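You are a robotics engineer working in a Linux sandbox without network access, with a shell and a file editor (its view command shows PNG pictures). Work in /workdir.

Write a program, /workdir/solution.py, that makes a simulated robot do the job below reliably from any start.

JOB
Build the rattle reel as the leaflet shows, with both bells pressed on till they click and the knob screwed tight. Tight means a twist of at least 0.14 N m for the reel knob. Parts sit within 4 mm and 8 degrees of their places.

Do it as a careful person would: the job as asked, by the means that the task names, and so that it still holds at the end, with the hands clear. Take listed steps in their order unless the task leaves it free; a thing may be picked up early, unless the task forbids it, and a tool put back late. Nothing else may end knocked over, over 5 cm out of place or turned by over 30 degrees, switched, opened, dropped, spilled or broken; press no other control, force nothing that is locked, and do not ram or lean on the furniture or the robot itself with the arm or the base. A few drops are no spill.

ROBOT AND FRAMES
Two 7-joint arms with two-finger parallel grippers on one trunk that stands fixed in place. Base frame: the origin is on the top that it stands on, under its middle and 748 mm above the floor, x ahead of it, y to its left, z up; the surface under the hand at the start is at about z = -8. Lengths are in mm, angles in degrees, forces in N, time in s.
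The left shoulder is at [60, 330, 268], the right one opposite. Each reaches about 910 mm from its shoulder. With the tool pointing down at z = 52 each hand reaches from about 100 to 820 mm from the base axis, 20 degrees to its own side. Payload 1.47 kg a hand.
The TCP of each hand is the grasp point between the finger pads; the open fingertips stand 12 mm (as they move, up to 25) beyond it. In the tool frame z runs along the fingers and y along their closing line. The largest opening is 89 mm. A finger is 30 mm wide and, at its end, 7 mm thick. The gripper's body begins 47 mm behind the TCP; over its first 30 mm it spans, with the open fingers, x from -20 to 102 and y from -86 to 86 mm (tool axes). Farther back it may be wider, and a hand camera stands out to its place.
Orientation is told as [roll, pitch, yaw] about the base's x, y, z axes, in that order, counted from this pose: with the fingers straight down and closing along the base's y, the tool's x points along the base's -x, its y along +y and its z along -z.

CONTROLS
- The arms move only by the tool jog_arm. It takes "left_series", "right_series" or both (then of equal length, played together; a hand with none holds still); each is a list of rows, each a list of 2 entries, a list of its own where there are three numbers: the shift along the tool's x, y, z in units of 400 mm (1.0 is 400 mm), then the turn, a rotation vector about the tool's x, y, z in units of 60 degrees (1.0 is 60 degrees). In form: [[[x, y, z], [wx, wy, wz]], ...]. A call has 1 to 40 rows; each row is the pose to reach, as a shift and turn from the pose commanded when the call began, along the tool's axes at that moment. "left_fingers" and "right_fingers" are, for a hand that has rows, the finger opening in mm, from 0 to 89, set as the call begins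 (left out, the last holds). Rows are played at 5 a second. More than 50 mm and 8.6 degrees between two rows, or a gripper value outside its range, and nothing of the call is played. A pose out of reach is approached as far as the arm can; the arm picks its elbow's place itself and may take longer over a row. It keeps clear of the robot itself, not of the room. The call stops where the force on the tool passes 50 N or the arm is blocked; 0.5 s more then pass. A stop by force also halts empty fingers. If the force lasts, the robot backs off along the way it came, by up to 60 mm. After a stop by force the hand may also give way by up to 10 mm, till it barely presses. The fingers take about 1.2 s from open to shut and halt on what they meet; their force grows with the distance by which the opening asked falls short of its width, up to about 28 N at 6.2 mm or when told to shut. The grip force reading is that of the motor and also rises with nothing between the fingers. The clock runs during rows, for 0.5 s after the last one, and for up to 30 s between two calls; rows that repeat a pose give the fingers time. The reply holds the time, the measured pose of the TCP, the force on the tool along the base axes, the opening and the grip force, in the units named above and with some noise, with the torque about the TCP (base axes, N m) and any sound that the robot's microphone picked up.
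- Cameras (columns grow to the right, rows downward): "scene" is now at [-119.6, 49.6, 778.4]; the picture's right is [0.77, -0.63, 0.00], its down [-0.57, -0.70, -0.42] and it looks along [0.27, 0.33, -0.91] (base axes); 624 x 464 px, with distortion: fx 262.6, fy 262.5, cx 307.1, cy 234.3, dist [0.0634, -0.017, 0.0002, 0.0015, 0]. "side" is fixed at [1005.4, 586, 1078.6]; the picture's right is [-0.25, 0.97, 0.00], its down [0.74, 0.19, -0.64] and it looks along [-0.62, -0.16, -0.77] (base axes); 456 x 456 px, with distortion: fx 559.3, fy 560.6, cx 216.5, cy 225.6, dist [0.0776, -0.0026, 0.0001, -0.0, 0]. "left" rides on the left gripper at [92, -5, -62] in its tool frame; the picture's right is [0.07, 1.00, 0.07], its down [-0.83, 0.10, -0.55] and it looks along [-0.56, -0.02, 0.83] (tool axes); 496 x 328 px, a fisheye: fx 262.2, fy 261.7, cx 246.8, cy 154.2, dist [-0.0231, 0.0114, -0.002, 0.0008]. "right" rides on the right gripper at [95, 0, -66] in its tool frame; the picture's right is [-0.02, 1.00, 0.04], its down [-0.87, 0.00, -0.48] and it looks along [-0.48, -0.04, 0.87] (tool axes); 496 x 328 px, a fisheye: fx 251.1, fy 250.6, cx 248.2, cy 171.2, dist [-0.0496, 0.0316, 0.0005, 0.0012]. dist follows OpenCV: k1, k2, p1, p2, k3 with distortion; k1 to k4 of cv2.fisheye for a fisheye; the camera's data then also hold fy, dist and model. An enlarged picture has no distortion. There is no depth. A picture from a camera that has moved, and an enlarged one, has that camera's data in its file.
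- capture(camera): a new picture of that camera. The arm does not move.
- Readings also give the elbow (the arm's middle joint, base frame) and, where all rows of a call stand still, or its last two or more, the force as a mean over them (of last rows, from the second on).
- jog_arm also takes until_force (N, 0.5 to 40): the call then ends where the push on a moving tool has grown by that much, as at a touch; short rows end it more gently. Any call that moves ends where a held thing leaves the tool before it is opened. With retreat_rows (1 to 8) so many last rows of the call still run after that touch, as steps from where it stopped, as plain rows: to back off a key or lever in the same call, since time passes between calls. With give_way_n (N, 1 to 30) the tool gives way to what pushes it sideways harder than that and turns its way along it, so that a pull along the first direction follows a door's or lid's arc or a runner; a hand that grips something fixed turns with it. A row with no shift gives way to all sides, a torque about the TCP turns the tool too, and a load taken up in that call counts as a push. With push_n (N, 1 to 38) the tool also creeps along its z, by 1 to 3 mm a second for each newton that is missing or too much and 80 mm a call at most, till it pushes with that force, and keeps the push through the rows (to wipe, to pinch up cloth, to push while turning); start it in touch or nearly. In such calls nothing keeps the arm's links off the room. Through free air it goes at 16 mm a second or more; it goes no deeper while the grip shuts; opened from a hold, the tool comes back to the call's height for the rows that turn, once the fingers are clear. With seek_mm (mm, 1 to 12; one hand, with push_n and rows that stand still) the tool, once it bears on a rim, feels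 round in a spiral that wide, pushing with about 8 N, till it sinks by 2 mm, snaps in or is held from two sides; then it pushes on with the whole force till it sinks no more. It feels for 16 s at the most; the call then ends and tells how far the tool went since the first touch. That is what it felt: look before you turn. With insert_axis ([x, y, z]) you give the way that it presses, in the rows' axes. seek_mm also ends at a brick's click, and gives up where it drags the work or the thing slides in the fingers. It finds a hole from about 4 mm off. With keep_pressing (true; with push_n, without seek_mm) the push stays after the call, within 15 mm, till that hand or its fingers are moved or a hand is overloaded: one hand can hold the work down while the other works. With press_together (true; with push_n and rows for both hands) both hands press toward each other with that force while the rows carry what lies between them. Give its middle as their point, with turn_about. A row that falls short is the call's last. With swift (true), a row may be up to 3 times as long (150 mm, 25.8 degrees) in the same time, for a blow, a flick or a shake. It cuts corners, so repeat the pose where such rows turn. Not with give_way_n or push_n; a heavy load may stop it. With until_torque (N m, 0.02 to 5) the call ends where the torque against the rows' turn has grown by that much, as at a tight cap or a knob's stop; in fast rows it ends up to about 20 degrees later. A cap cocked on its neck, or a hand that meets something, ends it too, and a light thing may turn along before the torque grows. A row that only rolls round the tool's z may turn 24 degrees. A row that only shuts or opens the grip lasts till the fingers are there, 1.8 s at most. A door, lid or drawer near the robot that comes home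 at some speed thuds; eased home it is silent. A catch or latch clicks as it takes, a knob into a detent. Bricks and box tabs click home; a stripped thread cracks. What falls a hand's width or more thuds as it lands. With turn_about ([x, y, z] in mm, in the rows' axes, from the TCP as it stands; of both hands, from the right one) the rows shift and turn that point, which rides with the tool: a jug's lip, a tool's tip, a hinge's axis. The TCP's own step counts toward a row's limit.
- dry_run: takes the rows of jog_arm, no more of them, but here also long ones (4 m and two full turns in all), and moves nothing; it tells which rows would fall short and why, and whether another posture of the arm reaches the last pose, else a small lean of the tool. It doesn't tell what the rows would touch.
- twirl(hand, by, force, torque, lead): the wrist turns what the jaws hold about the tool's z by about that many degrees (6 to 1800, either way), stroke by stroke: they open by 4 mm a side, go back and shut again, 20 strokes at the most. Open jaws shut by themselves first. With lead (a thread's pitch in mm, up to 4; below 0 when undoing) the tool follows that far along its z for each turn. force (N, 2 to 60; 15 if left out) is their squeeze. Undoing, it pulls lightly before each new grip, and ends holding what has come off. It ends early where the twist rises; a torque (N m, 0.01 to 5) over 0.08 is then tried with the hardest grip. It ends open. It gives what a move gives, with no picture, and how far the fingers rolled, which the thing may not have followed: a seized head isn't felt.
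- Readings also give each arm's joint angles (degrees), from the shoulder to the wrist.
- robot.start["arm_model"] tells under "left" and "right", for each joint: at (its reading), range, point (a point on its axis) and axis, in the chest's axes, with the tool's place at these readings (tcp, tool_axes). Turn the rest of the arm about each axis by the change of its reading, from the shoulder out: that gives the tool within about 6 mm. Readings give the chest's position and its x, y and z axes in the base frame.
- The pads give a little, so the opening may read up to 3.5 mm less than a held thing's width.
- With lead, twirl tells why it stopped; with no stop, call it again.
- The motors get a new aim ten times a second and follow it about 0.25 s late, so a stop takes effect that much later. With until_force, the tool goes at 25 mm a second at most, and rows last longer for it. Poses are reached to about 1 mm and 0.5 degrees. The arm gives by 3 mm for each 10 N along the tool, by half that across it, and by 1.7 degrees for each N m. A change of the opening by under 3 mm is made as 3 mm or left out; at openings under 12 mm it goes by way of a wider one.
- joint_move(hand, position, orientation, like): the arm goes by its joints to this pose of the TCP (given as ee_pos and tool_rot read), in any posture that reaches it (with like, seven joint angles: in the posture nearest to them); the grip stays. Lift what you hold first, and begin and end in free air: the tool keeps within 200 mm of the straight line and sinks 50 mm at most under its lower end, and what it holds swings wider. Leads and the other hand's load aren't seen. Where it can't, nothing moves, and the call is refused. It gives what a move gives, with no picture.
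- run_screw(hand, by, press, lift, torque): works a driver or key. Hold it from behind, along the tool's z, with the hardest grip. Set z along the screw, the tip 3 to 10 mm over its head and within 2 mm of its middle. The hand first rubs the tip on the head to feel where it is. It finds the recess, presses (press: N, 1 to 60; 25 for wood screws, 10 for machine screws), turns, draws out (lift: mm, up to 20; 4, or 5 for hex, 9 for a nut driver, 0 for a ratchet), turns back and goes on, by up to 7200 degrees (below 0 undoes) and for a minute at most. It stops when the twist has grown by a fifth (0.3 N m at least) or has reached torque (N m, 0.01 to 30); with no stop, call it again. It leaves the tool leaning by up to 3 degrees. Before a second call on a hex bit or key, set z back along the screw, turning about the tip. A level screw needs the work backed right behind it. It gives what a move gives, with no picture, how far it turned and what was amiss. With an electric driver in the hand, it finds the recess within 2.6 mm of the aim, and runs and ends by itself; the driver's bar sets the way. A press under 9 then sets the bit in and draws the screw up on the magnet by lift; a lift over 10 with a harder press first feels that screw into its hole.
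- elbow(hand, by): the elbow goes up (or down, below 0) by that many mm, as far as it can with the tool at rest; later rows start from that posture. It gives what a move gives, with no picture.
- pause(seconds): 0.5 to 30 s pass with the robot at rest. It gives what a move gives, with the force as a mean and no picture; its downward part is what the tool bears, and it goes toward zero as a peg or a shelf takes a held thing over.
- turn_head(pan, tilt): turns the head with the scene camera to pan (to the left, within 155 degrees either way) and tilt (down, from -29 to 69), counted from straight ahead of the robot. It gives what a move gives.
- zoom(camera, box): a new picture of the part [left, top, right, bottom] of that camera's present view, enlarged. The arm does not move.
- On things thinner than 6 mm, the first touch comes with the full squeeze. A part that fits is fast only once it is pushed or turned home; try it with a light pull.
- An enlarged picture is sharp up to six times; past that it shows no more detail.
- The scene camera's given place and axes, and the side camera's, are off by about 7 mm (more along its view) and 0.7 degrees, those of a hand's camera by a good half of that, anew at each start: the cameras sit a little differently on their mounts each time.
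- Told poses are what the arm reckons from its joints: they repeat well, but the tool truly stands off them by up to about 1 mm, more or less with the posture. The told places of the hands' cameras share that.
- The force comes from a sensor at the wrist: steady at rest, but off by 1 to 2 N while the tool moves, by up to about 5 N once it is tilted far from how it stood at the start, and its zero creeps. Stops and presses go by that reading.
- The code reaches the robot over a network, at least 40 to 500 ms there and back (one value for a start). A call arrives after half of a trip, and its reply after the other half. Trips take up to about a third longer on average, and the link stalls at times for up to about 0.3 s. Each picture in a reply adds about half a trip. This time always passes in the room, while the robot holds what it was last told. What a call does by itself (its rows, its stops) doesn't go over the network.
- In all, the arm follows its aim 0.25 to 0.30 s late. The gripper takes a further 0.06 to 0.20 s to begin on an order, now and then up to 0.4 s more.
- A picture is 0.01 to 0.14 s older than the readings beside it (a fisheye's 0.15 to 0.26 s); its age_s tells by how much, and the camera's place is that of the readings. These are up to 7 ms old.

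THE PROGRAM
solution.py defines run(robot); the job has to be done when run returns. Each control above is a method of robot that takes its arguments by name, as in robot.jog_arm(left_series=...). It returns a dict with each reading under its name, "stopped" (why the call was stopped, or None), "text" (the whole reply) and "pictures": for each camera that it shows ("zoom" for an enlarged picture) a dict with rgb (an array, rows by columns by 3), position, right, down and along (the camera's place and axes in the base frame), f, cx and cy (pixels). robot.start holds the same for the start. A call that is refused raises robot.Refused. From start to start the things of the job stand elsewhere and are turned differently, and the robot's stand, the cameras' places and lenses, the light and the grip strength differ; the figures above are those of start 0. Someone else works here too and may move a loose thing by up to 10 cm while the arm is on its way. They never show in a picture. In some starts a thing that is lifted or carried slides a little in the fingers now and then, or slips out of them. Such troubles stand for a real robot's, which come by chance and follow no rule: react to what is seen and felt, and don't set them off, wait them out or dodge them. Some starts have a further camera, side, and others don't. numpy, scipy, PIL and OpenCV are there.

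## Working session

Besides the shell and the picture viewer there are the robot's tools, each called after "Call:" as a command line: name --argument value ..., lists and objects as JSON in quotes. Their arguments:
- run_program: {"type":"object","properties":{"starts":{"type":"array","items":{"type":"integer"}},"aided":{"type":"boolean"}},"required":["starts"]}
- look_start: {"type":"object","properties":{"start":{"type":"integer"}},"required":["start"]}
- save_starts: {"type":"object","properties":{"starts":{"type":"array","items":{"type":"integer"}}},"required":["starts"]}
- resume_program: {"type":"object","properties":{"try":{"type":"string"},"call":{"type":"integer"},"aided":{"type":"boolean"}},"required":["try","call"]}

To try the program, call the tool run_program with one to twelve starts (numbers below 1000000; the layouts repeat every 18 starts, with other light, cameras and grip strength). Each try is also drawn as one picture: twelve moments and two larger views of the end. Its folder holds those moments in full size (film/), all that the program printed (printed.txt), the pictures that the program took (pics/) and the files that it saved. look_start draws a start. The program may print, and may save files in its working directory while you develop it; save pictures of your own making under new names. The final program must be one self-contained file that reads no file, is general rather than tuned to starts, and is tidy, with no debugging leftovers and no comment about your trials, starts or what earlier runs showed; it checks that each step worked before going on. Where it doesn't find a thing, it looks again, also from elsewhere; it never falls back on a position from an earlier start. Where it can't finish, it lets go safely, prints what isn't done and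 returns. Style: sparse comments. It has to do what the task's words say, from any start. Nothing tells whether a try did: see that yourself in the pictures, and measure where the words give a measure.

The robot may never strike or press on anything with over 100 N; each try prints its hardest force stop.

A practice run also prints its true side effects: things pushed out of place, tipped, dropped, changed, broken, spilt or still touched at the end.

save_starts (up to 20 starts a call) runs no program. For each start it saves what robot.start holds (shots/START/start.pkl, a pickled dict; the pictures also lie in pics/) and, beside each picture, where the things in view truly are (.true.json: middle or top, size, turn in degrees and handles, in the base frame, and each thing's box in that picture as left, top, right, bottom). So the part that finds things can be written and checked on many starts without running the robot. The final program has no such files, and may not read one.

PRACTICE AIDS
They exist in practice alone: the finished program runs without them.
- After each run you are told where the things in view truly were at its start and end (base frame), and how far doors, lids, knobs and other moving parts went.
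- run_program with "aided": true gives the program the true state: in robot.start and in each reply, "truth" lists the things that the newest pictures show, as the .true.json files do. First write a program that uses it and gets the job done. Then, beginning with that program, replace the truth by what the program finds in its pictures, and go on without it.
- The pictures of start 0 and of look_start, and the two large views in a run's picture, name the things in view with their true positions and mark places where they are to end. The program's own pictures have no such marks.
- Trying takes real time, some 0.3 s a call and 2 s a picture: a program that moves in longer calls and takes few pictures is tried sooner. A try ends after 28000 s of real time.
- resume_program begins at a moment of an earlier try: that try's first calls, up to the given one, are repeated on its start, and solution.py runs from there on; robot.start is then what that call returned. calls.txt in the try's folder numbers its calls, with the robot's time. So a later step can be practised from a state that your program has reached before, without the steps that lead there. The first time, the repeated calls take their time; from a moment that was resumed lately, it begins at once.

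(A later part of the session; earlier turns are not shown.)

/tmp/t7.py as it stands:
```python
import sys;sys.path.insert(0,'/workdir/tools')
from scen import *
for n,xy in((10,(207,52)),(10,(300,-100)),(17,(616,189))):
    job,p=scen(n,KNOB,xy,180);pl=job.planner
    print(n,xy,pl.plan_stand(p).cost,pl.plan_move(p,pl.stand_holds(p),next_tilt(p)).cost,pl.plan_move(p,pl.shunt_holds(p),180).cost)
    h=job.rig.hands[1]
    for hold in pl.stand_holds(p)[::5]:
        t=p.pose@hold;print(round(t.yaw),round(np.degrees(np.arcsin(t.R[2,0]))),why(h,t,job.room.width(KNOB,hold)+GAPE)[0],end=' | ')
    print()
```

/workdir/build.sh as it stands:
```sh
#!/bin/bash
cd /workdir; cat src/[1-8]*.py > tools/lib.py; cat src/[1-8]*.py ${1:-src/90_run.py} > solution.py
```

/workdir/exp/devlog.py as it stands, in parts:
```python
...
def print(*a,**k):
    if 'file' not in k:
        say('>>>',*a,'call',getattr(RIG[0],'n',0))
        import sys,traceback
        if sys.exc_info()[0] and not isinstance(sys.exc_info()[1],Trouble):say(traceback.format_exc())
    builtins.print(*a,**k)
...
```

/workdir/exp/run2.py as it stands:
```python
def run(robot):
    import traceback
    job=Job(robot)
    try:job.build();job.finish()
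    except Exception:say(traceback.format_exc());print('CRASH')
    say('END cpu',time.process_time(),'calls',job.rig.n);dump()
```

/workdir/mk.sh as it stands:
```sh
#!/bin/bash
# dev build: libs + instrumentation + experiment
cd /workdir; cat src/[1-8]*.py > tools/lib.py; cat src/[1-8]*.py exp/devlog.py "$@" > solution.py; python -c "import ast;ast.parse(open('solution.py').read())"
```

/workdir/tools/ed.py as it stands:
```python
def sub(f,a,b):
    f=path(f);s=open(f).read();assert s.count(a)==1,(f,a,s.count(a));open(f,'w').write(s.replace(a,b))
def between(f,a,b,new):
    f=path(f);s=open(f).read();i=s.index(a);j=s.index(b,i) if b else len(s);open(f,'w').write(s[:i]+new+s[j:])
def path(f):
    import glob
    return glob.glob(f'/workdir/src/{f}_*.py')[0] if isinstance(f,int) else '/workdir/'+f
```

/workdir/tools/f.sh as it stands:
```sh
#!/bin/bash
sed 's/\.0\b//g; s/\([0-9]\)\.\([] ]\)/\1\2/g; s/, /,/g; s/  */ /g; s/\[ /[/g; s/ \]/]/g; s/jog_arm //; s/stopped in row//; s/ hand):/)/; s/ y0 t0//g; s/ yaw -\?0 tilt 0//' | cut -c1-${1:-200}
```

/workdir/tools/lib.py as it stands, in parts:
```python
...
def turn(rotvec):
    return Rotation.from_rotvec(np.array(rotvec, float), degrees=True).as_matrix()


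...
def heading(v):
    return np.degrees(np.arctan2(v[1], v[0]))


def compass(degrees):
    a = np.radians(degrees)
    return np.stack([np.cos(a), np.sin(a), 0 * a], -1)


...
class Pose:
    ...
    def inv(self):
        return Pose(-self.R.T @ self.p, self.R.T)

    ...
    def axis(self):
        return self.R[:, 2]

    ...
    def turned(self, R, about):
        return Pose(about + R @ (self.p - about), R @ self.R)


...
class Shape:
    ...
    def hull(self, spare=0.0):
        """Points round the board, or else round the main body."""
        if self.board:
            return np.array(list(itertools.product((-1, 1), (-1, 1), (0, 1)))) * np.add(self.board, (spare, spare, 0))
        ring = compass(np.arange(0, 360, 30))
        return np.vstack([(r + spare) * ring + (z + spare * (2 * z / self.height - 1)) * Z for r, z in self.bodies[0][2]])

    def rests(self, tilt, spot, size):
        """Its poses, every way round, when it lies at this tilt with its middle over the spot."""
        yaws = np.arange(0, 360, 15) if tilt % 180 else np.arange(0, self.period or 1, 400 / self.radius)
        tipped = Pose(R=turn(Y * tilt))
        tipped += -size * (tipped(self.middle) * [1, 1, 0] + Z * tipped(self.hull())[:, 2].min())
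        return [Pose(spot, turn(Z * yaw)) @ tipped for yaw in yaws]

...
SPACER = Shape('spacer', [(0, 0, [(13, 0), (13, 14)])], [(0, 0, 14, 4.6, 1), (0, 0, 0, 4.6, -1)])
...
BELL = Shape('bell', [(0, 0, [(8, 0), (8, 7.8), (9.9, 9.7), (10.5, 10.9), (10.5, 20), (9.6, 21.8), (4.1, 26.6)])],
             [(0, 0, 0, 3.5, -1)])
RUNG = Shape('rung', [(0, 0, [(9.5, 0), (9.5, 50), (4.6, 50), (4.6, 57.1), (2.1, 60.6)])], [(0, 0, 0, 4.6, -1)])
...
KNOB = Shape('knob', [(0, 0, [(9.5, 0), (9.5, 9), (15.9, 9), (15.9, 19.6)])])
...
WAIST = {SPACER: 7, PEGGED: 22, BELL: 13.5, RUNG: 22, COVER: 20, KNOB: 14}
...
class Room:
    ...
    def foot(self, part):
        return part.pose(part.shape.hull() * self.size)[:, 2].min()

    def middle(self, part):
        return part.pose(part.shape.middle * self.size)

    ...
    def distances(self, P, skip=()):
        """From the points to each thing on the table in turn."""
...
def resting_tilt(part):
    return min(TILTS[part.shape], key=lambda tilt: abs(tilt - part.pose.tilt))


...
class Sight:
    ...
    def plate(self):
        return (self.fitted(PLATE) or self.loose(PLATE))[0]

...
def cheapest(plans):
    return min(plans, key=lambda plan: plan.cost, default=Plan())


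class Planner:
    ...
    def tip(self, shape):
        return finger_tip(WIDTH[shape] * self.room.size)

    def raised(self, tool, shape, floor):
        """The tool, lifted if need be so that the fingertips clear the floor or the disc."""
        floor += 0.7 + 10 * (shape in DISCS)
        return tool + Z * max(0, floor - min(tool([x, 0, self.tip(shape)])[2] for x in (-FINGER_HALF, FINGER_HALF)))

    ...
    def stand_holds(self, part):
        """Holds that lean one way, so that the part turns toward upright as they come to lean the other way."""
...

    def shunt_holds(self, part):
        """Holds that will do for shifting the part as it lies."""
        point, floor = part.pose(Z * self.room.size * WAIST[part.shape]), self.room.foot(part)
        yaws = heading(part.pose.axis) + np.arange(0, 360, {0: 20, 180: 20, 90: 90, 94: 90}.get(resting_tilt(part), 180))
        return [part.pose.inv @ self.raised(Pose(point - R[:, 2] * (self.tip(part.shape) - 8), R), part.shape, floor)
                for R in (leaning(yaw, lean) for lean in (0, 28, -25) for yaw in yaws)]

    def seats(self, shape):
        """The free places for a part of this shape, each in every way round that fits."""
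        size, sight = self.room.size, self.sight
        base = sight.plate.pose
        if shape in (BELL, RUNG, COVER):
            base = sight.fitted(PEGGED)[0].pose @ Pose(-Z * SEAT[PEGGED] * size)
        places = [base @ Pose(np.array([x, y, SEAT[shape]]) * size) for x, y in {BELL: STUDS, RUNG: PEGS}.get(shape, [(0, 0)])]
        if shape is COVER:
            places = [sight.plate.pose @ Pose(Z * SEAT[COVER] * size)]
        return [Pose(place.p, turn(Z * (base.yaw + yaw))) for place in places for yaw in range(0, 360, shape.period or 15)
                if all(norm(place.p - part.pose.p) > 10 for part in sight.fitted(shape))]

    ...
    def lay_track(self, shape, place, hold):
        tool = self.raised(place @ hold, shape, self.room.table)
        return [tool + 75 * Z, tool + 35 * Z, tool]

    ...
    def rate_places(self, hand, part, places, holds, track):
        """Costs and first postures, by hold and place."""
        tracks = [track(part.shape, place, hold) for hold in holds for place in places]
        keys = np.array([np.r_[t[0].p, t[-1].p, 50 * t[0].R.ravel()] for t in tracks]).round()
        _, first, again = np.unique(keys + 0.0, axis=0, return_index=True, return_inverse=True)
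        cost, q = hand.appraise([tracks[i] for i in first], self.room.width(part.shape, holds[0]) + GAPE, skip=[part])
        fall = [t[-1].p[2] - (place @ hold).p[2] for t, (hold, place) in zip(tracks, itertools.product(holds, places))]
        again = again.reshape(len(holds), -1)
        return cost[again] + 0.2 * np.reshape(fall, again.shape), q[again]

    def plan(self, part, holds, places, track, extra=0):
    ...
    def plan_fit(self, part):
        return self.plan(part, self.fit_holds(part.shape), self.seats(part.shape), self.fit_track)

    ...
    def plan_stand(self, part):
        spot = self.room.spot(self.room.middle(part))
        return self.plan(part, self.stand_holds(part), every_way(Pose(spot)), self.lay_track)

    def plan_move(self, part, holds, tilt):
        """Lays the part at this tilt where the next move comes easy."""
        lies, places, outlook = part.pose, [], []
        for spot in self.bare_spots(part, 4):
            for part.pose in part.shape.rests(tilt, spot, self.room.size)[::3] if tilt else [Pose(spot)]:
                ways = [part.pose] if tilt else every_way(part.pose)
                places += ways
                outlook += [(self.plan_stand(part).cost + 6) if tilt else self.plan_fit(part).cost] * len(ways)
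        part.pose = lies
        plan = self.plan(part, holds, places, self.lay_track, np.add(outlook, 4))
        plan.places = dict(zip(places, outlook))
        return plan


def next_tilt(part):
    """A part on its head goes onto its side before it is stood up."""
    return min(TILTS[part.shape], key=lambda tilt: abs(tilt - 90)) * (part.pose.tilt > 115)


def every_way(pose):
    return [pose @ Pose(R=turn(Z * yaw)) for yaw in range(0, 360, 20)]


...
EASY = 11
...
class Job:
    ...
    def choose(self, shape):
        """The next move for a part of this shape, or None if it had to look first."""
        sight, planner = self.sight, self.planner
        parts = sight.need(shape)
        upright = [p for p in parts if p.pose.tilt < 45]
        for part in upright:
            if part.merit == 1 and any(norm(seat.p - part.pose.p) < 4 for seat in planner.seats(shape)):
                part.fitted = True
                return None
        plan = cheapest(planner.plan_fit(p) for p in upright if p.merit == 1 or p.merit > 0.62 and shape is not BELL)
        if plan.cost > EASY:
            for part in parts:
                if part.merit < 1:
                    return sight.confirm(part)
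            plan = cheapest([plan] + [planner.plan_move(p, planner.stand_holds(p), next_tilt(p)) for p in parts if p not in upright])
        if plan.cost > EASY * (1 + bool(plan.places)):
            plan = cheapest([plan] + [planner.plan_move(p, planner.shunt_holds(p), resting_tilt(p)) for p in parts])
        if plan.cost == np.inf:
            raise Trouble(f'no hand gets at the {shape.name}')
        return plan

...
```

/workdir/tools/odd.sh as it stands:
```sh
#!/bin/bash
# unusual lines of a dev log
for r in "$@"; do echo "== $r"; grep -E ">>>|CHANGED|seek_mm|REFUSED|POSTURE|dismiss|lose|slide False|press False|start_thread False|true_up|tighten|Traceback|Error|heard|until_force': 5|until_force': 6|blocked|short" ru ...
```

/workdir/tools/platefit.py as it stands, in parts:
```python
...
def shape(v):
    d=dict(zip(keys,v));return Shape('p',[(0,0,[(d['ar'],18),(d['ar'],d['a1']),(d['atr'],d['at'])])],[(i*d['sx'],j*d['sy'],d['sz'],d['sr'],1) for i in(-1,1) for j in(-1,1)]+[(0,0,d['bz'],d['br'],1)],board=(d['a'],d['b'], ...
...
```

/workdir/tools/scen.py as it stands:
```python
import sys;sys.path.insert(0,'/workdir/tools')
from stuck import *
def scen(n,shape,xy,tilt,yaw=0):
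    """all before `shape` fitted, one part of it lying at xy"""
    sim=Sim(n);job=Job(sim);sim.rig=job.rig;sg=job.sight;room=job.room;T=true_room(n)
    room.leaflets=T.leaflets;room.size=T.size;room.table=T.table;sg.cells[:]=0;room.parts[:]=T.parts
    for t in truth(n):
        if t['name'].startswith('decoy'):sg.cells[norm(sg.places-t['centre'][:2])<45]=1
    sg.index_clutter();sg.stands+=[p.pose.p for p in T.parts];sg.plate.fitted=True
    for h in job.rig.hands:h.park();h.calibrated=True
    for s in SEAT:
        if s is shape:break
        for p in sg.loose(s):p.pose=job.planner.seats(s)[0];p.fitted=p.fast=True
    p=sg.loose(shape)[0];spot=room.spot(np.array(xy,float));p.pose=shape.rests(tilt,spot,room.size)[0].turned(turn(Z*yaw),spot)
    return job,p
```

```bash
cd /workdir && cat > /tmp/e.py <<'E'
import sys;sys.path.insert(0,'/workdir/tools')
from ed import *
sub(80,'''        tool = self.raised(place @ hold, shape, self.room.table)
''','''        from_above = Pose(R=turn(Z * -heading(hold.axis) * (abs(place.axis[2]) < 0.9)))
        tool = self.raised(place @ from_above @ hold, shape, self.room.table)
''')
sub(80,"t[-1].p[2] - (place @ hold).p[2] for","t[-1](hold.inv.p)[2] - place.p[2] for")
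sub(80,'''part.shape.rests(tilt, spot, self.room.size)[::3] if tilt else [Pose(spot)]:
                ways = [part.pose] if tilt else every_way(part.pose)
                places += ways
                outlook += [(self.plan_stand(part).cost + 6) if tilt else self.plan_fit(part).cost] * len(ways)
''','''part.shape.rests(tilt, spot, self.room.size)[::3] if tilt else [Pose(spot)]:
                ways = [part.pose] if tilt % 180 else every_way(part.pose)
                places += ways
                outlook += [(self.plan_stand(part).cost + 6) if tilt else self.plan_fit(part).cost] * len(ways)
''')
sub(80,'''        spot = self.room.spot(self.room.middle(part))
        return self.plan(part, self.stand_holds(part), every_way(Pose(spot)), self.lay_track)
''','''        spot, tilt = self.room.spot(self.room.middle(part)), next_tilt(part)
        places = part.shape.rests(tilt, spot, self.room.size) if tilt else every_way(Pose(spot))
        return self.plan(part, self.stand_holds(part), places, self.lay_track)
''')
between(80,'''    def shunt_holds''','''    def seats''','''    def shunt_holds(self, part, across=0):
        """Holds that will do for shifting the part as it lies."""
        point, floor = part.pose(Z * self.room.size * WAIST[part.shape]), self.room.foot(part)
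        yaws = heading(part.pose.axis) + np.arange(0, 360, {0: 20, 180: 20, 90: 90, 94: 90}.get(resting_tilt(part), 180))
        return [part.pose.inv @ self.raised(Pose(point - R @ [across, 0, self.tip(part.shape) - 8], R), part.shape, floor)
                for R in (leaning(yaw, lean) for lean in (0, 28, -25) for yaw in yaws)]

''')
E
python /tmp/e.py && ./build.sh && sed -i 's/    for h in job.rig.hands:h.park();h.calibrated=True//; s/^    room.leaflets=T.leaflets;/    for h in job.rig.hands:h.park();h.calibrated=True\n&/' tools/scen.py && python /tmp/t7.py | grep "^1[07] ("
cat > /tmp/t8.py <<'E'
import sys;sys.path.insert(0,'/workdir/tools')
from scen import *
def one(seed):
    rng=np.random.default_rng(seed);n=seed%18;sh=[BELL,RUNG,BELL,SPACER,KNOB][seed%5]
    tilt=rng.choice({BELL:[94,94,94,0,75],RUNG:[90],SPACER:[0,90],KNOB:[0,56,90,180]}[sh])
    job,p=scen(n,sh,(0,0),tilt);room=job.room;pl=job.planner
    while 1:
        spot=job.sight.plate.pose.p+compass(rng.uniform(0,360))*rng.uniform(100,250);yaw=rng.uniform(0,360);d=compass(yaw+90+rng.normal()*20)
        pose=sh.rests(tilt,spot,room.size)[0].turned(turn(Z*yaw),spot);H=np.vstack([sh.hull(),(sh.hull()[:12]+sh.hull()[12:24])/2])*room.size
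        gap=lambda pose:[g.min() for g in room.distances(pose(H),[p])]
        if min(gap(pose))<10:continue
        for k in range(150):
            pose+=d
            if min(gap(pose))<rng.uniform(0,6):break
        else:continue
        break
    p.pose=pose;names=['mast','feet']+['leaf']*len(room.leaflets)+[q.shape.name for q in room.parts if q is not p]+['clutter']
    t=time.process_time()
    a=pl.plan_fit(p).cost if not tilt else pl.plan_move(p,pl.stand_holds(p),next_tilt(p)).cost
    b=pl.plan_move(p,pl.shunt_holds(p),tilt).cost if a==np.inf else 0
    c=pl.plan_move(p,pl.shunt_holds(p,9)+pl.shunt_holds(p,-9),tilt).cost if b==np.inf else 0
    print(seed,sh.name,tilt,names[np.argmin(gap(pose))][:5],'direct' if a<np.inf else 'shunt' if b<np.inf else 'OFFSET' if c<np.inf else 'NONE',round(time.process_time()-t),end=' | ',flush=True)
from multiprocessing import Pool
with Pool(2) as P:P.map(one,range(60),1)
E
python /tmp/t8.py
```

```text
10 (207, 52) 7.808265910700587 21.437369538045502 18.164199264919816
10 (300, -100) 4.468873864121484 19.841020907576077 17.05153093973541
17 (616, 189) 4.301288051803964 18.624348165842157 15.794646572184776
1 rung 90 mast OFFSET 15 | 0 bell 75 feet NONE 16 | 3 spacer 90 clutt OFFSET 16 | 2 bell 75 wall  NONE 25 | 5 bell 0 rung direct 0 | 4 knob 90 feet NONE 15 | 6 rung 90 knob OFFSET 28 | 7 bell 75 wall  OFFSET 25 | 8 spacer 90 mast NONE 18 | 10 bell 0 mast NONE 3 | 11 rung 90 feet direct 3 | 12 bell 0 wall  OFFSET 6 | 13 spacer 90 rung direct 3 | 14 knob 0 wall  direct 0 | 9 knob 56 leaf NONE 36 | 15 bell 75 wall  NONE 19 | 17 bell 0 knob direct 0 | 16 rung 90 mast OFFSET 21 | 18 spacer 90 feet NONE 13 | 20 bell 75 wall  direct 3 | 21 rung 90 rung direct 5 | 19 knob 90 wall  OFFSET 17 | 23 spacer 0 rung direct 0 | 22 bell 0 leaf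 OFFSET 5 | 25 bell 94 wall  OFFSET 19 | 24 knob 56 wall  NONE 33 | 26 rung 90 mast NONE 15 | 27 bell 94 wall  OFFSET 18 | 28 spacer 90 bell OFFSET 17 | 29 knob 180 leaf shunt 9 | 30 bell 94 wall  NONE 16 | 31 rung 90 rung OFFSET 18 | 32 bell 75 leaf NONE 20 | 34 knob 0 mast NONE 3 | 33 spacer 90 wall  OFFSET 15 | 36 rung 90 leaf shunt 10 | 35 bell 94 rung shunt 12 | 38 spacer 0 rung direct 0 | 37 bell 94 cover OFFSET 14 | 39 knob 180 wall  direct 12 | 41 rung 90 cover shunt 10 | 40 bell 94 mast NONE 13 | 43 spacer 90 leaf OFFSET 19 | 42 bell 94 leaf OFFSET 23 | 44 knob 90 leaf shunt 12 | 45 bell 75 wall  NONE 23 | 46 rung 90 cover OFFSET 20 | 47 bell 94 wall  NONE 12 | 49 knob 0 wall  direct 0 | 48 spacer 0 wall  OFFSET 6 | 50 bell 0 wall  OFFSET 6 | 51 rung 90 wall  OFFSET 21 | 52 bell 75 mast NONE 28 | 54 knob 56 wall  direct 2 | 53 spacer 90 wall  OFFSET 26 | 56 rung 90 wall  direct 4 | 55 bell 75 wall  NONE 20 | 57 bell 94 mast NONE 13 | 58 spacer 90 wall  shunt 11 | 59 knob 180 leaf direct 10 | 
```

```bash
cd /workdir && cat > /tmp/e.py <<'E'
import sys;sys.path.insert(0,'/workdir/tools')
from ed import *
between(80,'''    def shunt_holds''','''    def seats''','''    def shunt_holds(self, part, offsets):
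        """Holds that will do for shifting the part as it lies, at these offsets from the fingers' middle."""
        point, floor = part.pose(Z * self.room.size * WAIST[part.shape]), self.room.foot(part)
        yaws = heading(part.pose.axis) + np.arange(0, 360, {0: 20, 180: 20, 90: 90, 94: 90}.get(resting_tilt(part), 180))
        return [part.pose.inv @ self.raised(Pose(point - R @ [across, 0, self.tip(part.shape) - 8], R), part.shape, floor)
                for R in (leaning(yaw, lean) for lean in (0, 28, -25) for yaw in yaws) for across in offsets]

''')
sub(80,'''        if plan.cost > EASY * (1 + bool(plan.places)):
            plan = cheapest([plan] + [planner.plan_move(p, planner.shunt_holds(p), resting_tilt(p)) for p in parts])
''','''        for bar, offsets in ((EASY * (1 + bool(plan.places)), [0]), (5 * EASY, [-9, 9])):
            if plan.cost > bar:
                plan = cheapest([plan] + [planner.plan_move(p, planner.shunt_holds(p, offsets), resting_tilt(p)) for p in parts])
''')
E
python /tmp/e.py && ./build.sh && time python tools/fake.py 'range(18)' | cut -c1-210
```

```text
0 0 29s OK call6 spL38:4 peL38:3 +waL be~L-30:14 beL0:4 +beL calr4 be~R-42:15 beL0:6 +beL ruL0:2 ruL0:3 ruL0:4 ruL0:7 coL0:4 knL0:1 +knL
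1 0 32s OK calr6 spR38:4 peR38:3 call6 be~L-30:16 beL0:4 +beL be~L-25:19 be~L50:11 beL0:4 +beL ruL0:2 ruL0:2 ruL0:3 ruL0:3 coR0:3 knR0:1 +knR
2 0 27s OK call6 spL38:4 peL38:3 be~L-30:12 beL0:4 +beL be~L-30:13 beL0:4 +beL ruL0:2 ruL0:2 ruL0:3 ruL0:3 calr6 coR0:2 knR0:2 +knR
3 0 41s OK call6 spL38:4 peL38:5 calr6 be~R64:16 beR0:3 +beR be~R0:17 be~R-42:12 beR0:4 +beR ruR0:2 ruR0:2 ruR0:2 ru~L-25:11 ruL0:2 coL0:2 knL0:5 +knL
4 0 35s OK calr6 sp~R-25:12 spR38:4 peR38:3 be~R-30:15 beR0:5 +beR be~R-25:19 be~R-42:11 beR0:3 +beR ruR0:2 ruR0:2 ruR0:3 call6 ruL0:2 coL0:2 knR0:5 +knR
6 0 39s OK calr6 spR38:5 peR38:4 be~R-42:12 beR0:4 +beR be~R28:16 be~R-42:11 beR0:4 +beR ruR0:3 ruR0:3 ruR0:3 ruR0:4 coR0:3 call6 knL0:3 +knL
5 0 57s OK call6 spL38:3 peL38:4 be~L0:13 be~L-30:9 beL0:3 +beL be~L0:15 be~L-36:10 beL0:4 +beL ruL0:2 ruL0:2 ruL0:3 ruL0:4 co~L-25:8 coL0:2 knL0:4 +knL
7 0 25s OK calr6 spR38:3 peR38:4 be~R-42:12 beR0:4 +beR be~R-30:14 beR0:4 +beR ruR0:3 ruR0:3 ruR0:5 call6 ruL0:3 coL0:3 knL0:1 +knL
8 0 41s OK calr6 spR38:5 peR38:3 call6 be~L-42:11 beL0:4 +beL be~L0:17 be~L-42:12 beL0:4 +beL ruL0:2 ruL0:2 ruL0:3 ruL0:3 coL0:2 knL0:4 +knL
9 0 27s OK call6 spL38:5 peL38:4 be~L-42:11 beL0:4 +beL be~L-42:18 beL0:6 SHORT@lower +beL ruL0:2 ruL0:3 ruL0:3 ruL0:6 SHORT@lower co~L-25:9 coL0:2 knL0:2 +knL
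10 0 26s OK call6 spL38:3 peL38:4 be~L-42:15 beL0:4 +beL be~L-30:16 beL0:4 +beL ruL0:3 ruL0:3 ruL0:3 ruL0:5 calr6 coR0:3 knR0:2 +knR
11 0 32s OK call6 spL38:5 peL38:4 be~L-42:17 beL0:7 calr6 +beR +beR be~L-36:21 beR0:8 +beR ruR0:2 ruR0:4 ru~L-25:14 ruR0:5 ru~R-25:12 ruR0:4 coL0:6 kn~L-25:9 knR0:3 +knR
12 0 29s OK calr6 spR38:5 peR38:4 be~R-42:11 beR0:4 +beR call6 be~L-42:12 beL0:4 +beL ruL0:3 ruR0:4 ruL0:5 ruL0:5 coL0:2 knL0:2 +knL
13 0 22s OK calr6 spR38:5 peR38:4 be~R-36:16 beR0:4 +beR be~R-30:17 beR0:4 +beR ruR0:3 ruR0:3 ruR0:5 call6 ruL0:4 coL0:2 knL0:3 +knL
14 0 37s OK calr6 spR38:6 peR38:3 call6 be~L-30:18 beL0:4 +beL be~L0:18 be~L-42:12 beL0:4 +beL ruL0:2 ruL0:3 ruL0:3 ruR0:4 coR0:2 knR0:1 +knR
16 0 23s OK calr6 spR38:4 peR38:4 be~R-42:12 beR0:4 +beR be~R-30:21 beR0:4 +beR ruR0:3 ruR0:3 ruR0:3 ruR0:5 coR0:2 knR0:1 +knR
15 0 53s OK calr6 spR38:4 peR38:4 be~R0:16 be~R50:10 beR0:3 +beR be~R-25:16 be~R-30:10 beR0:4 +beR ruR0:2 ruR0:2 ruR0:3 ruR0:3 coR0:2 knR0:1 +knR
17 0 85s OK calr6 spR38:3 peR38:4 !Setback: calib be~R0:16 be~R-30:9 beR0:4 +beR be~R-25:14 be~R-30:9 beR0:4 +beR ruR0:2 ruR0:3 ruR0:4 ru~R28:10 ruR0:2 co~R-25:7 coR0:2 knR0:1 +knR
real	6m18.201s
user	11m0.646s
sys	0m0.875s
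```

```bash
cd /workdir && ./mk.sh exp/run2.py
```

```text
(no output)
```

Call:
run_program --starts '[55,61,62,64,65,66,68,89]' --aided true

```text
start 55: the program ran to its end; ended at 985 s after 521 calls; force stops 0; side effects: none; picture: runs/021_start55/film.png
truly, at the start (base frame, mm): reel wall plate middle [324.0, -1.0, 52.0], turned -101.0 degrees; axle spacer middle [195.0, -151.0, -3.0], turned 117.0 degrees; pegged disc middle [358.0, 270.0, 5.0], turned -174.0 degrees; reel rung middle [345.0, -171.0, 20.0], turned 73.0 degrees; reel rung middle [219.0, 85.0, 20.0], turned -35.0 degrees; reel rung middle [382.0, -112.0, 20.0], turned 34.0 degrees; reel rung middle [204.0, -248.0, 20.0], turned -15.0 degrees; cover disc middle [222.0, 203.0, 3.0], turned 86.0 degrees; sleigh bell middle [129.0, 29.0, 0.0], turned -133.0 degrees; sleigh bell middle [150.0, -88.0, 0.0], turned -127.0 degrees; reel knob middle [351.0, 168.0, 0.0], turned 53.0 degrees; reel leaflet middle [605.0, -82.0, 131.0], turned -88.0 degrees; decoy wing middle [315.0, -453.0, 3.0], turned -83.0 degrees
truly, at the end (base frame, mm): reel wall plate middle [324.0, 2.0, 52.0], turned -99.0 degrees; axle spacer middle [324.0, 3.0, 15.0], turned 140.0 degrees; pegged disc middle [324.0, 3.0, 36.0], turned 83.0 degrees; reel rung middle [319.0, -35.0, 60.0], turned 141.0 degrees; reel rung middle [329.0, 42.0, 60.0], turned 35.0 degrees; reel rung middle [286.0, 8.0, 60.0], turned 73.0 degrees; reel rung middle [362.0, -2.0, 60.0], turned -81.0 degrees; cover disc middle [324.0, 3.0, 92.0], turned -8.0 degrees; sleigh bell middle [304.0, 28.0, 44.0], turned -16.0 degrees; sleigh bell middle [344.0, -23.0, 44.0], turned -7.0 degrees; reel knob middle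 [324.0, 2.0, 116.0], turned -33.0 degrees
The reel is built: both bells clicked and the knob is tight.

start 61: the program ran to its end; ended at 885 s after 482 calls; force stops 0; side effects: none; picture: runs/021_start61/film.png
truly, at the start (base frame, mm): reel wall plate middle [263.0, -63.0, 51.0], turned -75.0 degrees; axle spacer middle [396.0, -135.0, -1.0], turned 33.0 degrees; pegged disc middle [121.0, 204.0, 6.0], turned -82.0 degrees; reel rung middle [103.0, 99.0, 20.0], turned 44.0 degrees; reel rung middle [324.0, -201.0, 20.0], turned 21.0 degrees; reel rung middle [460.0, 81.0, 20.0], turned -41.0 degrees; reel rung middle [218.0, -273.0, 20.0], turned 143.0 degrees; cover disc middle [316.0, 325.0, 4.0], turned -92.0 degrees; sleigh bell middle [443.0, -79.0, 2.0], turned 96.0 degrees; sleigh bell middle [391.0, 213.0, 2.0], turned -147.0 degrees; reel knob middle [372.0, 67.0, 2.0], turned 149.0 degrees; decoy back middle [371.0, -461.0, 14.0], turned -114.0 degrees; decoy wing middle [279.0, -458.0, 4.0], turned -90.0 degrees; decoy wing middle [170.0, -483.0, 4.0], turned -88.0 degrees; reel leaflet middle [598.0, -37.0, 127.0], turned -93.0 degrees
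truly, at the end (base frame, mm): reel wall plate middle [264.0, -64.0, 51.0], turned -69.0 degrees; axle spacer middle [264.0, -64.0, 15.0], turned 69.0 degrees; pegged disc middle [265.0, -65.0, 36.0], turned -71.0 degrees; reel rung middle [229.0, -77.0, 60.0], turned -36.0 degrees; reel rung middle [277.0, -100.0, 60.0], turned -21.0 degrees; reel rung middle [253.0, -29.0, 60.0], turned -21.0 degrees; reel rung middle [300.0, -53.0, 60.0], turned -78.0 degrees; cover disc middle [265.0, -64.0, 90.0], turned 108.0 degrees; sleigh bell middle [237.0, -51.0, 44.0], turned -70.0 degrees; sleigh bell middle [293.0, -78.0, 44.0], turned 106.0 degrees; reel knob middle [264.0, -64.0, 113.0], turned 134.0 degrees
The reel is built: both bells clicked and the knob is tight.

start 62: the program ran to its end; ended at 1035 s after 566 calls; force stops 0; side effects: none; picture: runs/021_start62/film.png
truly, at the start (base frame, mm): reel wall plate middle [259.0, -40.0, 57.0], turned -147.0 degrees; axle spacer middle [263.0, -143.0, 4.0], turned -15.0 degrees; pegged disc middle [115.0, 135.0, 11.0], turned 122.0 degrees; reel rung middle [206.0, -194.0, 26.0], turned 83.0 degrees; reel rung middle [395.0, -166.0, 26.0], turned 49.0 degrees; reel rung middle [392.0, -58.0, 26.0], turned 27.0 degrees; reel rung middle [362.0, -214.0, 26.0], turned 100.0 degrees; cover disc middle [327.0, 204.0, 9.0], turned -44.0 degrees; sleigh bell middle [327.0, 332.0, 7.0], turned 44.0 degrees; sleigh bell middle [419.0, -1.0, 7.0], turned -41.0 degrees; reel knob middle [487.0, -155.0, 7.0], turned 160.0 degrees; reel leaflet middle [591.0, 92.0, 125.0], turned -96.0 degrees; decoy back middle [436.0, -438.0, 21.0], turned -134.0 degrees; decoy wing middle [308.0, -378.0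, 10.0], turned -101.0 degrees; decoy wing middle [208.0, -360.0, 10.0], turned -95.0 degrees
truly, at the end (base frame, mm): reel wall plate middle [262.0, -43.0, 57.0], turned -143.0 degrees; axle spacer middle [262.0, -43.0, 21.0], turned -9.0 degrees; pegged disc middle [263.0, -43.0, 42.0], turned 36.0 degrees; reel rung middle [240.0, -13.0, 65.0], turned -148.0 degrees; reel rung middle [285.0, -73.0, 65.0], turned -81.0 degrees; reel rung middle [232.0, -65.0, 65.0], turned -41.0 degrees; reel rung middle [293.0, -21.0, 65.0], turned -27.0 degrees; cover disc middle [262.0, -43.0, 96.0], turned 36.0 degrees; sleigh bell middle [268.0, -12.0, 50.0], turned 100.0 degrees; sleigh bell middle [258.0, -74.0, 50.0], turned 14.0 degrees; reel knob middle [262.0, -43.0, 120.0], turned -108.0 degrees
The reel is built: both bells clicked and the knob is tight.

start 64: the program ran to its end; ended at 950 s after 518 calls; force stops 0; side effects: none; picture: runs/021_start64/film.png
truly, at the start (base frame, mm): reel wall plate middle [306.0, 114.0, 50.0], turned -163.0 degrees; axle spacer middle [237.0, -205.0, -3.0], turned 126.0 degrees; pegged disc middle [437.0, 379.0, 5.0], turned 72.0 degrees; reel rung middle [314.0, -139.0, 19.0], turned 85.0 degrees; reel rung middle [326.0, -2.0, 19.0], turned -142.0 degrees; reel rung middle [389.0, -58.0, 19.0], turned -46.0 degrees; reel rung middle [105.0, -203.0, 19.0], turned -107.0 degrees; cover disc middle [212.0, 273.0, 3.0], turned 116.0 degrees; sleigh bell middle [439.0, 117.0, 0.0], turned 120.0 degrees; sleigh bell middle [364.0, -224.0, 0.0], turned 102.0 degrees; reel knob middle [186.0, -92.0, 0.0], turned -164.0 degrees; reel leaflet middle [592.0, 13.0, 131.0], turned -82.0 degrees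; decoy wing middle [392.0, -333.0, 3.0], turned -133.0 degrees
truly, at the end (base frame, mm): reel wall plate middle [306.0, 115.0, 50.0], turned -157.0 degrees; axle spacer middle [306.0, 114.0, 14.0], turned -165.0 degrees; pegged disc middle [306.0, 114.0, 35.0], turned 25.0 degrees; reel rung middle [340.0, 131.0, 59.0], turned 111.0 degrees; reel rung middle [272.0, 98.0, 59.0], turned -103.0 degrees; reel rung middle [322.0, 80.0, 59.0], turned -8.0 degrees; reel rung middle [289.0, 148.0, 59.0], turned 40.0 degrees; cover disc middle [306.0, 114.0, 90.0], turned 116.0 degrees; sleigh bell middle [316.0, 144.0, 43.0], turned 75.0 degrees; sleigh bell middle [295.0, 85.0, 43.0], turned 173.0 degrees; reel knob middle [306.0, 115.0, 113.0], turned -47.0 degrees
Setback: the pegged disc is not in the fingers
The reel is built: both bells clicked and the knob is tight.

start 65: the program ran to its end; ended at 1112 s after 604 calls; force stops 0; side effects: none; picture: runs/021_start65/film.png
truly, at the start (base frame, mm): reel wall plate middle [231.0, 280.0, 52.0], turned -90.0 degrees; axle spacer middle [273.0, 425.0, -2.0], turned 84.0 degrees; pegged disc middle [456.0, 629.0, 6.0], turned 11.0 degrees; reel rung middle [151.0, 414.0, 21.0], turned 167.0 degrees; reel rung middle [393.0, 216.0, 21.0], turned -171.0 degrees; reel rung middle [87.0, 137.0, 21.0], turned 75.0 degrees; reel rung middle [71.0, 223.0, 21.0], turned -50.0 degrees; cover disc middle [118.0, 658.0, 4.0], turned -171.0 degrees; sleigh bell middle [366.0, 295.0, 2.0], turned -127.0 degrees; sleigh bell middle [334.0, 456.0, 2.0], turned -92.0 degrees; reel knob middle [184.0, 451.0, 2.0], turned 87.0 degrees; decoy back middle [413.0, -58.0, 16.0], turned -107.0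 degrees; reel leaflet middle [573.0, 281.0, 117.0], turned -82.0 degrees; decoy wing middle [318.0, -7.0, 4.0], turned -103.0 degrees; decoy wing middle [217.0, -46.0, 4.0], turned -95.0 degrees; decoy leaflet middle [573.0, -342.0, 117.0], turned -90.0 degrees
truly, at the end (base frame, mm): reel wall plate middle [230.0, 287.0, 52.0], turned -85.0 degrees; axle spacer middle [230.0, 286.0, 16.0], turned 31.0 degrees; pegged disc middle [230.0, 286.0, 37.0], turned -86.0 degrees; reel rung middle [191.0, 283.0, 61.0], turned 96.0 degrees; reel rung middle [268.0, 288.0, 61.0], turned -106.0 degrees; reel rung middle [232.0, 247.0, 61.0], turned -11.0 degrees; reel rung middle [227.0, 324.0, 61.0], turned -61.0 degrees; cover disc middle [230.0, 286.0, 93.0], turned 4.0 degrees; sleigh bell middle [206.0, 307.0, 45.0], turned -142.0 degrees; sleigh bell middle [254.0, 265.0, 45.0], turned 32.0 degrees; reel knob middle [230.0, 287.0, 116.0], turned 77.0 degrees
Setback: the fingers met something at the rung
The reel is built: both bells clicked and the knob is tight.

start 66: the program ran to its end; ended at 930 s after 521 calls; force stops 0; side effects: none; picture: runs/021_start66/film.png
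truly, at the start (base frame, mm): reel wall plate middle [226.0, -36.0, 53.0], turned -39.0 degrees; axle spacer middle [428.0, -126.0, -2.0], turned 75.0 degrees; pegged disc middle [211.0, 251.0, 6.0], turned 65.0 degrees; reel rung middle [454.0, -203.0, 21.0], turned 17.0 degrees; reel rung middle [251.0, -329.0, 21.0], turned 54.0 degrees; reel rung middle [482.0, -258.0, 21.0], turned -117.0 degrees; reel rung middle [146.0, -225.0, 21.0], turned -5.0 degrees; cover disc middle [473.0, 273.0, 4.0], turned -165.0 degrees; sleigh bell middle [390.0, -111.0, 1.0], turned -132.0 degrees; sleigh bell middle [364.0, -30.0, 1.0], turned -49.0 degrees; reel knob middle [272.0, 95.0, 1.0], turned -66.0 degrees; reel leaflet middle [615.0, -44.0, 122.0], turned -87.0 degrees; decoy wing middle [349.0, -398.0, 3.0], turned -78.0 degrees; decoy back middle [464.0, -506.0, 14.0], turned -130.0 degrees; decoy wing middle [279.0, -486.0, 3.0], turned -92.0 degrees
truly, at the end (base frame, mm): reel wall plate middle [227.0, -39.0, 53.0], turned -36.0 degrees; axle spacer middle [227.0, -39.0, 16.0], turned 113.0 degrees; pegged disc middle [227.0, -40.0, 38.0], turned 144.0 degrees; reel rung middle [203.0, -72.0, 62.0], turned -3.0 degrees; reel rung middle [258.0, -63.0, 62.0], turned 168.0 degrees; reel rung middle [250.0, -8.0, 62.0], turned -63.0 degrees; reel rung middle [194.0, -17.0, 62.0], turned -27.0 degrees; cover disc middle [227.0, -40.0, 95.0], turned 54.0 degrees; sleigh bell middle [259.0, -35.0, 46.0], turned -32.0 degrees; sleigh bell middle [194.0, -45.0, 46.0], turned 74.0 degrees; reel knob middle [227.0, -39.0, 119.0], turned -116.0 degrees
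The reel is built: both bells clicked and the knob is tight.

start 68: the program ran to its end; ended at 1011 s after 541 calls; force stops 0; side effects: none; picture: runs/021_start68/film.png
truly, at the start (base frame, mm): reel wall plate middle [344.0, -52.0, 49.0], turned -173.0 degrees; axle spacer middle [132.0, -45.0, -3.0], turned -86.0 degrees; pegged disc middle [225.0, 282.0, 4.0], turned -126.0 degrees; reel rung middle [214.0, 156.0, 18.0], turned 131.0 degrees; reel rung middle [344.0, -164.0, 18.0], turned 88.0 degrees; reel rung middle [230.0, 44.0, 18.0], turned 21.0 degrees; reel rung middle [187.0, -18.0, 18.0], turned -98.0 degrees; cover disc middle [388.0, 282.0, 2.0], turned -142.0 degrees; sleigh bell middle [228.0, 108.0, 0.0], turned -103.0 degrees; sleigh bell middle [237.0, -143.0, 0.0], turned -155.0 degrees; reel knob middle [172.0, 28.0, 0.0], turned -144.0 degrees; reel leaflet middle [581.0, 60.0, 120.0], turned -86.0 degrees; decoy wing middle [360.0, -367.0, 1.0], turned -119.0 degrees
truly, at the end (base frame, mm): reel wall plate middle [342.0, -58.0, 49.0], turned -170.0 degrees; axle spacer middle [342.0, -58.0, 13.0], turned -77.0 degrees; pegged disc middle [342.0, -58.0, 34.0], turned -171.0 degrees; reel rung middle [379.0, -52.0, 58.0], turned 20.0 degrees; reel rung middle [348.0, -96.0, 58.0], turned 140.0 degrees; reel rung middle [305.0, -65.0, 58.0], turned 27.0 degrees; reel rung middle [336.0, -22.0, 58.0], turned -148.0 degrees; cover disc middle [342.0, -58.0, 89.0], turned 99.0 degrees; sleigh bell middle [324.0, -84.0, 42.0], turned -133.0 degrees; sleigh bell middle [360.0, -33.0, 42.0], turned -41.0 degrees; reel knob middle [342.0, -58.0, 112.0], turned -9.0 degrees
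The reel is built: both bells clicked and the knob is tight.

start 89: the program ran to its end; ended at 1108 s after 594 calls; force stops 0; side effects: none; picture: runs/021_start89/film.png
truly, at the start (base frame, mm): reel wall plate middle [413.0, 5.0, 58.0], turned -171.0 degrees; axle spacer middle [404.0, -167.0, 5.0], turned -121.0 degrees; pegged disc middle [179.0, 38.0, 13.0], turned 12.0 degrees; reel rung middle [427.0, 91.0, 27.0], turned 53.0 degrees; reel rung middle [579.0, 4.0, 27.0], turned -157.0 degrees; reel rung middle [636.0, 258.0, 27.0], turned -165.0 degrees; reel rung middle [513.0, 119.0, 27.0], turned -143.0 degrees; cover disc middle [149.0, -168.0, 11.0], turned -167.0 degrees; sleigh bell middle [638.0, 24.0, 8.0], turned 107.0 degrees; sleigh bell middle [588.0, 81.0, 8.0], turned 56.0 degrees; reel knob middle [430.0, 162.0, 8.0], turned 54.0 degrees; reel leaflet middle [401.0, 340.0, 123.0], turned 7.0 degrees; decoy wing middle [816.0, 70.0, 11.0], turned 18.0 degrees
truly, at the end (base frame, mm): reel wall plate middle [411.0, 4.0, 58.0], turned -168.0 degrees; axle spacer middle [411.0, 3.0, 22.0], turned -107.0 degrees; pegged disc middle [410.0, 4.0, 43.0], turned 12.0 degrees; reel rung middle [373.0, -4.0, 67.0], turned 140.0 degrees; reel rung middle [403.0, 41.0, 67.0], turned -73.0 degrees; reel rung middle [418.0, -33.0, 67.0], turned 72.0 degrees; reel rung middle [447.0, 12.0, 67.0], turned 111.0 degrees; cover disc middle [411.0, 4.0, 98.0], turned -168.0 degrees; sleigh bell middle [393.0, -22.0, 51.0], turned 5.0 degrees; sleigh bell middle [427.0, 30.0, 51.0], turned -69.0 degrees; reel knob middle [411.0, 4.0, 121.0], turned -114.0 degrees
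Setback: the plate is not where it was
The reel is built: both bells clicked and the knob is tight.
```

```bash
cd /workdir && W=150 tools/odd.sh 021_start55 021_start61 021_start62 021_start64 021_start65 021_start66 021_start68 021_start89 | grep -v "heard: snap"
```

```text
== 021_start55
[42] POSTURE [-48 -0 23 81 6 109 -125] [-69 0 44 81 6 109 -125]
[145] #68 {'until_force': 6}  14 (left) touch [330.7,-2,38.8] F [-0.4,0.2,0.6] T [0.03,0.05,-0.08]
[689] POSTURE [-49 1 30 96 -4 92 83] [-35 1 16 96 -3 92 82]
[970] tighten True [324 1.2 137.2] F [-0.4 -0.9 7.6] T [-0.22 0.11 0.25] call 513
[985] >>> The reel is built: both bells clicked and the knob is tight. call 521
== 021_start61
[572] POSTURE [53 -1 -3 106 19 82 -114] [10 -1 40 106 20 82 -115]
[572] POSTURE [53 -1 -3 106 19 82 -114] [10 -1 40 106 20 82 -115]
[702] POSTURE [61 -3 -0 128 0 54 -89] [48 -2 13 128 1 54 -90]
[870] tighten True [264.5 -63.5 134.5] F [-2.5 1.1 7.7] T [0.12 0.06 0.24] call 474
[885] >>> The reel is built: both bells clicked and the knob is tight. call 482
== 021_start62
[173] load v 23 pegg shift [2.4 1 -1.9] turn [-0.1 0.1 -0] 0.66 23.6 CHANGED ERR[1.9 0.7 -0.8]
[194] #98 {'until_force': 6}  12 (right) touch [264.9,-44.4,69] F [0.1,0.3,0.7] T [-0.08,0,0.04]
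[289] REFUSED was refused: it found no way there; nothing moved [-12 7 -5 135 18 78 16] [-24 15 37 134 46 62 -140] [337 341 101] [384 100 100]
[794] true_up True [259.8 -41 121] F [0.4 0.3 -0.1] T [-0.03 0.06 0] call 437
[1018] tighten True [261.4 -42.3 140.9] F [-0.3 1.5 7.4] T [0.09 0.13 0.34] call 557
[1032] POSTURE [-56 2 44 93 -1 93 91] [-35 2 23 93 -1 93 91]
[1034] >>> The reel is built: both bells clicked and the knob is tight. call 565
== 021_start64
[12] POSTURE [-46 -1 23 79 -5 110 -141] [-35 -1 12 79 -5 110 -141]
[46] POSTURE [-66 -1 45 80 -5 115 -2] [-83 -1 62 80 -5 116 -2]
[134] #61 {'until_force': 6}  13 (left) touch [311.4,117.8,38.5] F [0.2,-0.2,1.6] T [0.12,-0.06,-0.03]
[145] POSTURE [-21 2 -5 140 45 58 -136] [-4 2 -22 140 46 58 -136]
[161] >>> Setback: the pegged disc is not in the fingers call 76
[196] POSTURE [8 -1 -5 129 29 80 -142] [-3 -1 6 129 29 80 -142]
[196] load v 25 pegg shift [-0.8 0.2 0.2] turn [4.5 1.4 -5.9] 0.62 22.8 CHANGED ERR[1.3 -0.7 -1.9] y-0 t1
[217] #105 {'until_force': 6}  12 (left) touch [311,117.7,66.6] F [-0.3,0.5,1] T [-0.02,-0.06,0.02]
[936] tighten True [306.3 115.8 133.5] F [0 -1.9 8] T [-0.18 0.06 0.24] call 510
[950] >>> The reel is built: both bells clicked and the knob is tight. call 518
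== 021_start65
[160] load v 23 pegg shift [0.7 -0 0.6] turn [-2.9 -0.1 4.5] 0.73 23.1 CHANGED ERR[0.6 0.7 -0.1] y0 t1
[371] load v 46 bell shift [-2 0.9 1.5] turn [0.1 -5.9 0.3] 0.71 20 CHANGED ERR[-1.8 0.2 0.8]
[570] >>> Setback: the fingers met something at the rung call 307
[790] load v 88 cove shift [1.8 -0.4 -1.5] turn [0 0.6 -0.2] 0.72 24.7 CHANGED ERR[0.8 0.1 -1.5]
[809] #437 {'until_force': 6}  13 (left) touch [231.7,282.3,117] F [0,-0.2,1] T [-0.02,0.06,0.01]
[885] load v 97 knob shift [-1.5 0.7 -0.3] turn [-0 -0.9 -0] 0.59 30.7 CHANGED ERR[0.5 0.4 0.7]
[1098] tighten True [231.8 286 138.3] F [0.6 -1.8 7.4] T [-0.15 0.01 0.25] call 595
[1112] >>> The reel is built: both bells clicked and the knob is tight. call 604
== 021_start66
[162] load v 23 pegg shift [1.3 0.3 0.8] turn [3.1 0.5 -4.9] 0.73 24 CHANGED ERR[-0.4 0.4 0.4]
[510] POSTURE [9 1 0 135 -0 44 -36] [-2 1 11 135 -1 44 -35]
[510] POSTURE [9 1 0 135 -0 44 -36] [-2 1 11 135 -1 44 -35]
[710] true_up True [225.7 -38 119.7] F [0.6 0.4 1.2] T [-0.05 0.09 0] call 398
[915] tighten True [226.3 -39 139.6] F [-2 1.9 8.9] T [0.03 0.12 0.25] call 513
[926] POSTURE [-43 1 34 95 -3 93 -120] [-30 0 21 95 -2 93 -120]
[930] >>> The reel is built: both bells clicked and the knob is tight. call 521
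== 021_start68
[118] load v 18 spac shift [-0.5 -1 -2.5] turn [-0.2 -0 -1.1] 0.80 22.5 CHANGED ERR[-0.4 -0.3 0]
[166] load v 23 pegg shift [2 -0.7 -1.1] turn [2.1 -0.4 -5.5] 0.62 22.8 CHANGED ERR[0.3 0.1 -0.7] y0 t1
[184] #88 {'until_force': 6}  13 (right) touch [349.4,-58.5,61.1] F [0.2,-0.8,1.1] T [0.08,0.02,-0.02]
[731] #397 {'until_force': 6}  8 (right) touch [345.2,-50.7,120.4] F [0.1,-0.4,0.5] T [0.04,0.05,0]
[748] #398 {'push_n': 8,'seek_mm': 3} the right tool went since the first touch: [0.7,-2.5,-0.4] [346.1,-53.1,119.2] F [1.9,0.3,7.6] T [0.08,0.19,0.01
[748] slide False [1 -1.62 7.55] F [1.9 0.3 7.6] call 398 [45 -4 -1 142 1 42 128]
[752] load v 81 cove shift [1.5 -1.1 -1.9] turn [-0.8 -0.9 6.1] 0.68 24 CHANGED ERR[-1 0.1 0.2] y1 t2
[995] tighten True [346.7 -59.4 132.2] F [-0.7 -1 7.8] T [-0.04 0.2 0.23] call 533
[1008] POSTURE [-52 -1 31 97 -3 92 -41] [-42 -1 21 97 -3 92 -42]
[1011] >>> The reel is built: both bells clicked and the knob is tight. call 541
== 021_start89
[179] POSTURE [17 1 -5 118 39 74 -116] [28 1 -15 118 39 74 -116]
[229] lose v 28 ['pe0.65','pe0.62','wa0.81','wa0.78 re0.57 pe0.61','be0.65','be0.62'] ERR[-1.3 0.1 -0.4] y-1 t0
[229] >>> Setback: the plate is not where it was call 106
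[289] REFUSED was refused: it found no way there; nothing moved [41 65 -4 38 -20 87 -64] [17 1 -3 127 23 67 47] [635 31 103] [422 -159 163]
[289] REFUSED was refused: it found no way there; nothing moved [41 65 -4 38 -20 87 -64] [17 -4 -4 121 21 77 51] [635 31 103] [422 -159 233]
[289] REFUSED was refused: it found no way there; nothing moved [41 65 -4 38 -20 87 -64] [18 -6 -5 104 21 96 57] [635 31 103] [422 -159 353]
[324] REFUSED was refused: it found no way there; nothing moved [12 18 -5 120 35 75 33] [-33 34 43 112 16 77 -137] [426 -162 104] [433 -167 101]
[324] REFUSED was refused: it found no way there; nothing moved [12 18 -5 120 35 75 33] [-37 28 46 111 19 85 -135] [426 -162 104] [433 -167 161]
[363] POSTURE [43 1 0 127 -0 52 -9] [32 1 11 127 -0 52 -9]
[386] POSTURE [43 1 -0 126 -0 52 -9] [31 1 12 126 -0 52 -9]
[474] REFUSED was refused: it found no way there; nothing moved [11 18 -4 121 35 75 32] [-33 34 43 112 16 77 -137] [425 -164 103] [432 -166 101]
[474] REFUSED was refused: it found no way there; nothing moved [11 18 -4 121 35 75 32] [-36 28 46 110 19 85 -135] [425 -164 103] [432 -166 161]
[837] load v 97 cove shift [1.6 -0.2 -2.8] turn [-1.8 -0.3 -3.8] 0.70 22.8 CHANGED ERR[0.3 -0.9 -1.4] y-1 t0
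[914] true_up True [409.2 4.7 121.8] F [0.1 -0.4 -0.3] T [0.05 0.03 -0.01] call 478
[1094] tighten True [410.5 4.9 140.9] F [0.7 -1.2 5.5] T [0 0.09 0.33] call 579
[1108] >>> The reel is built: both bells clicked and the knob is tight. call 587
```

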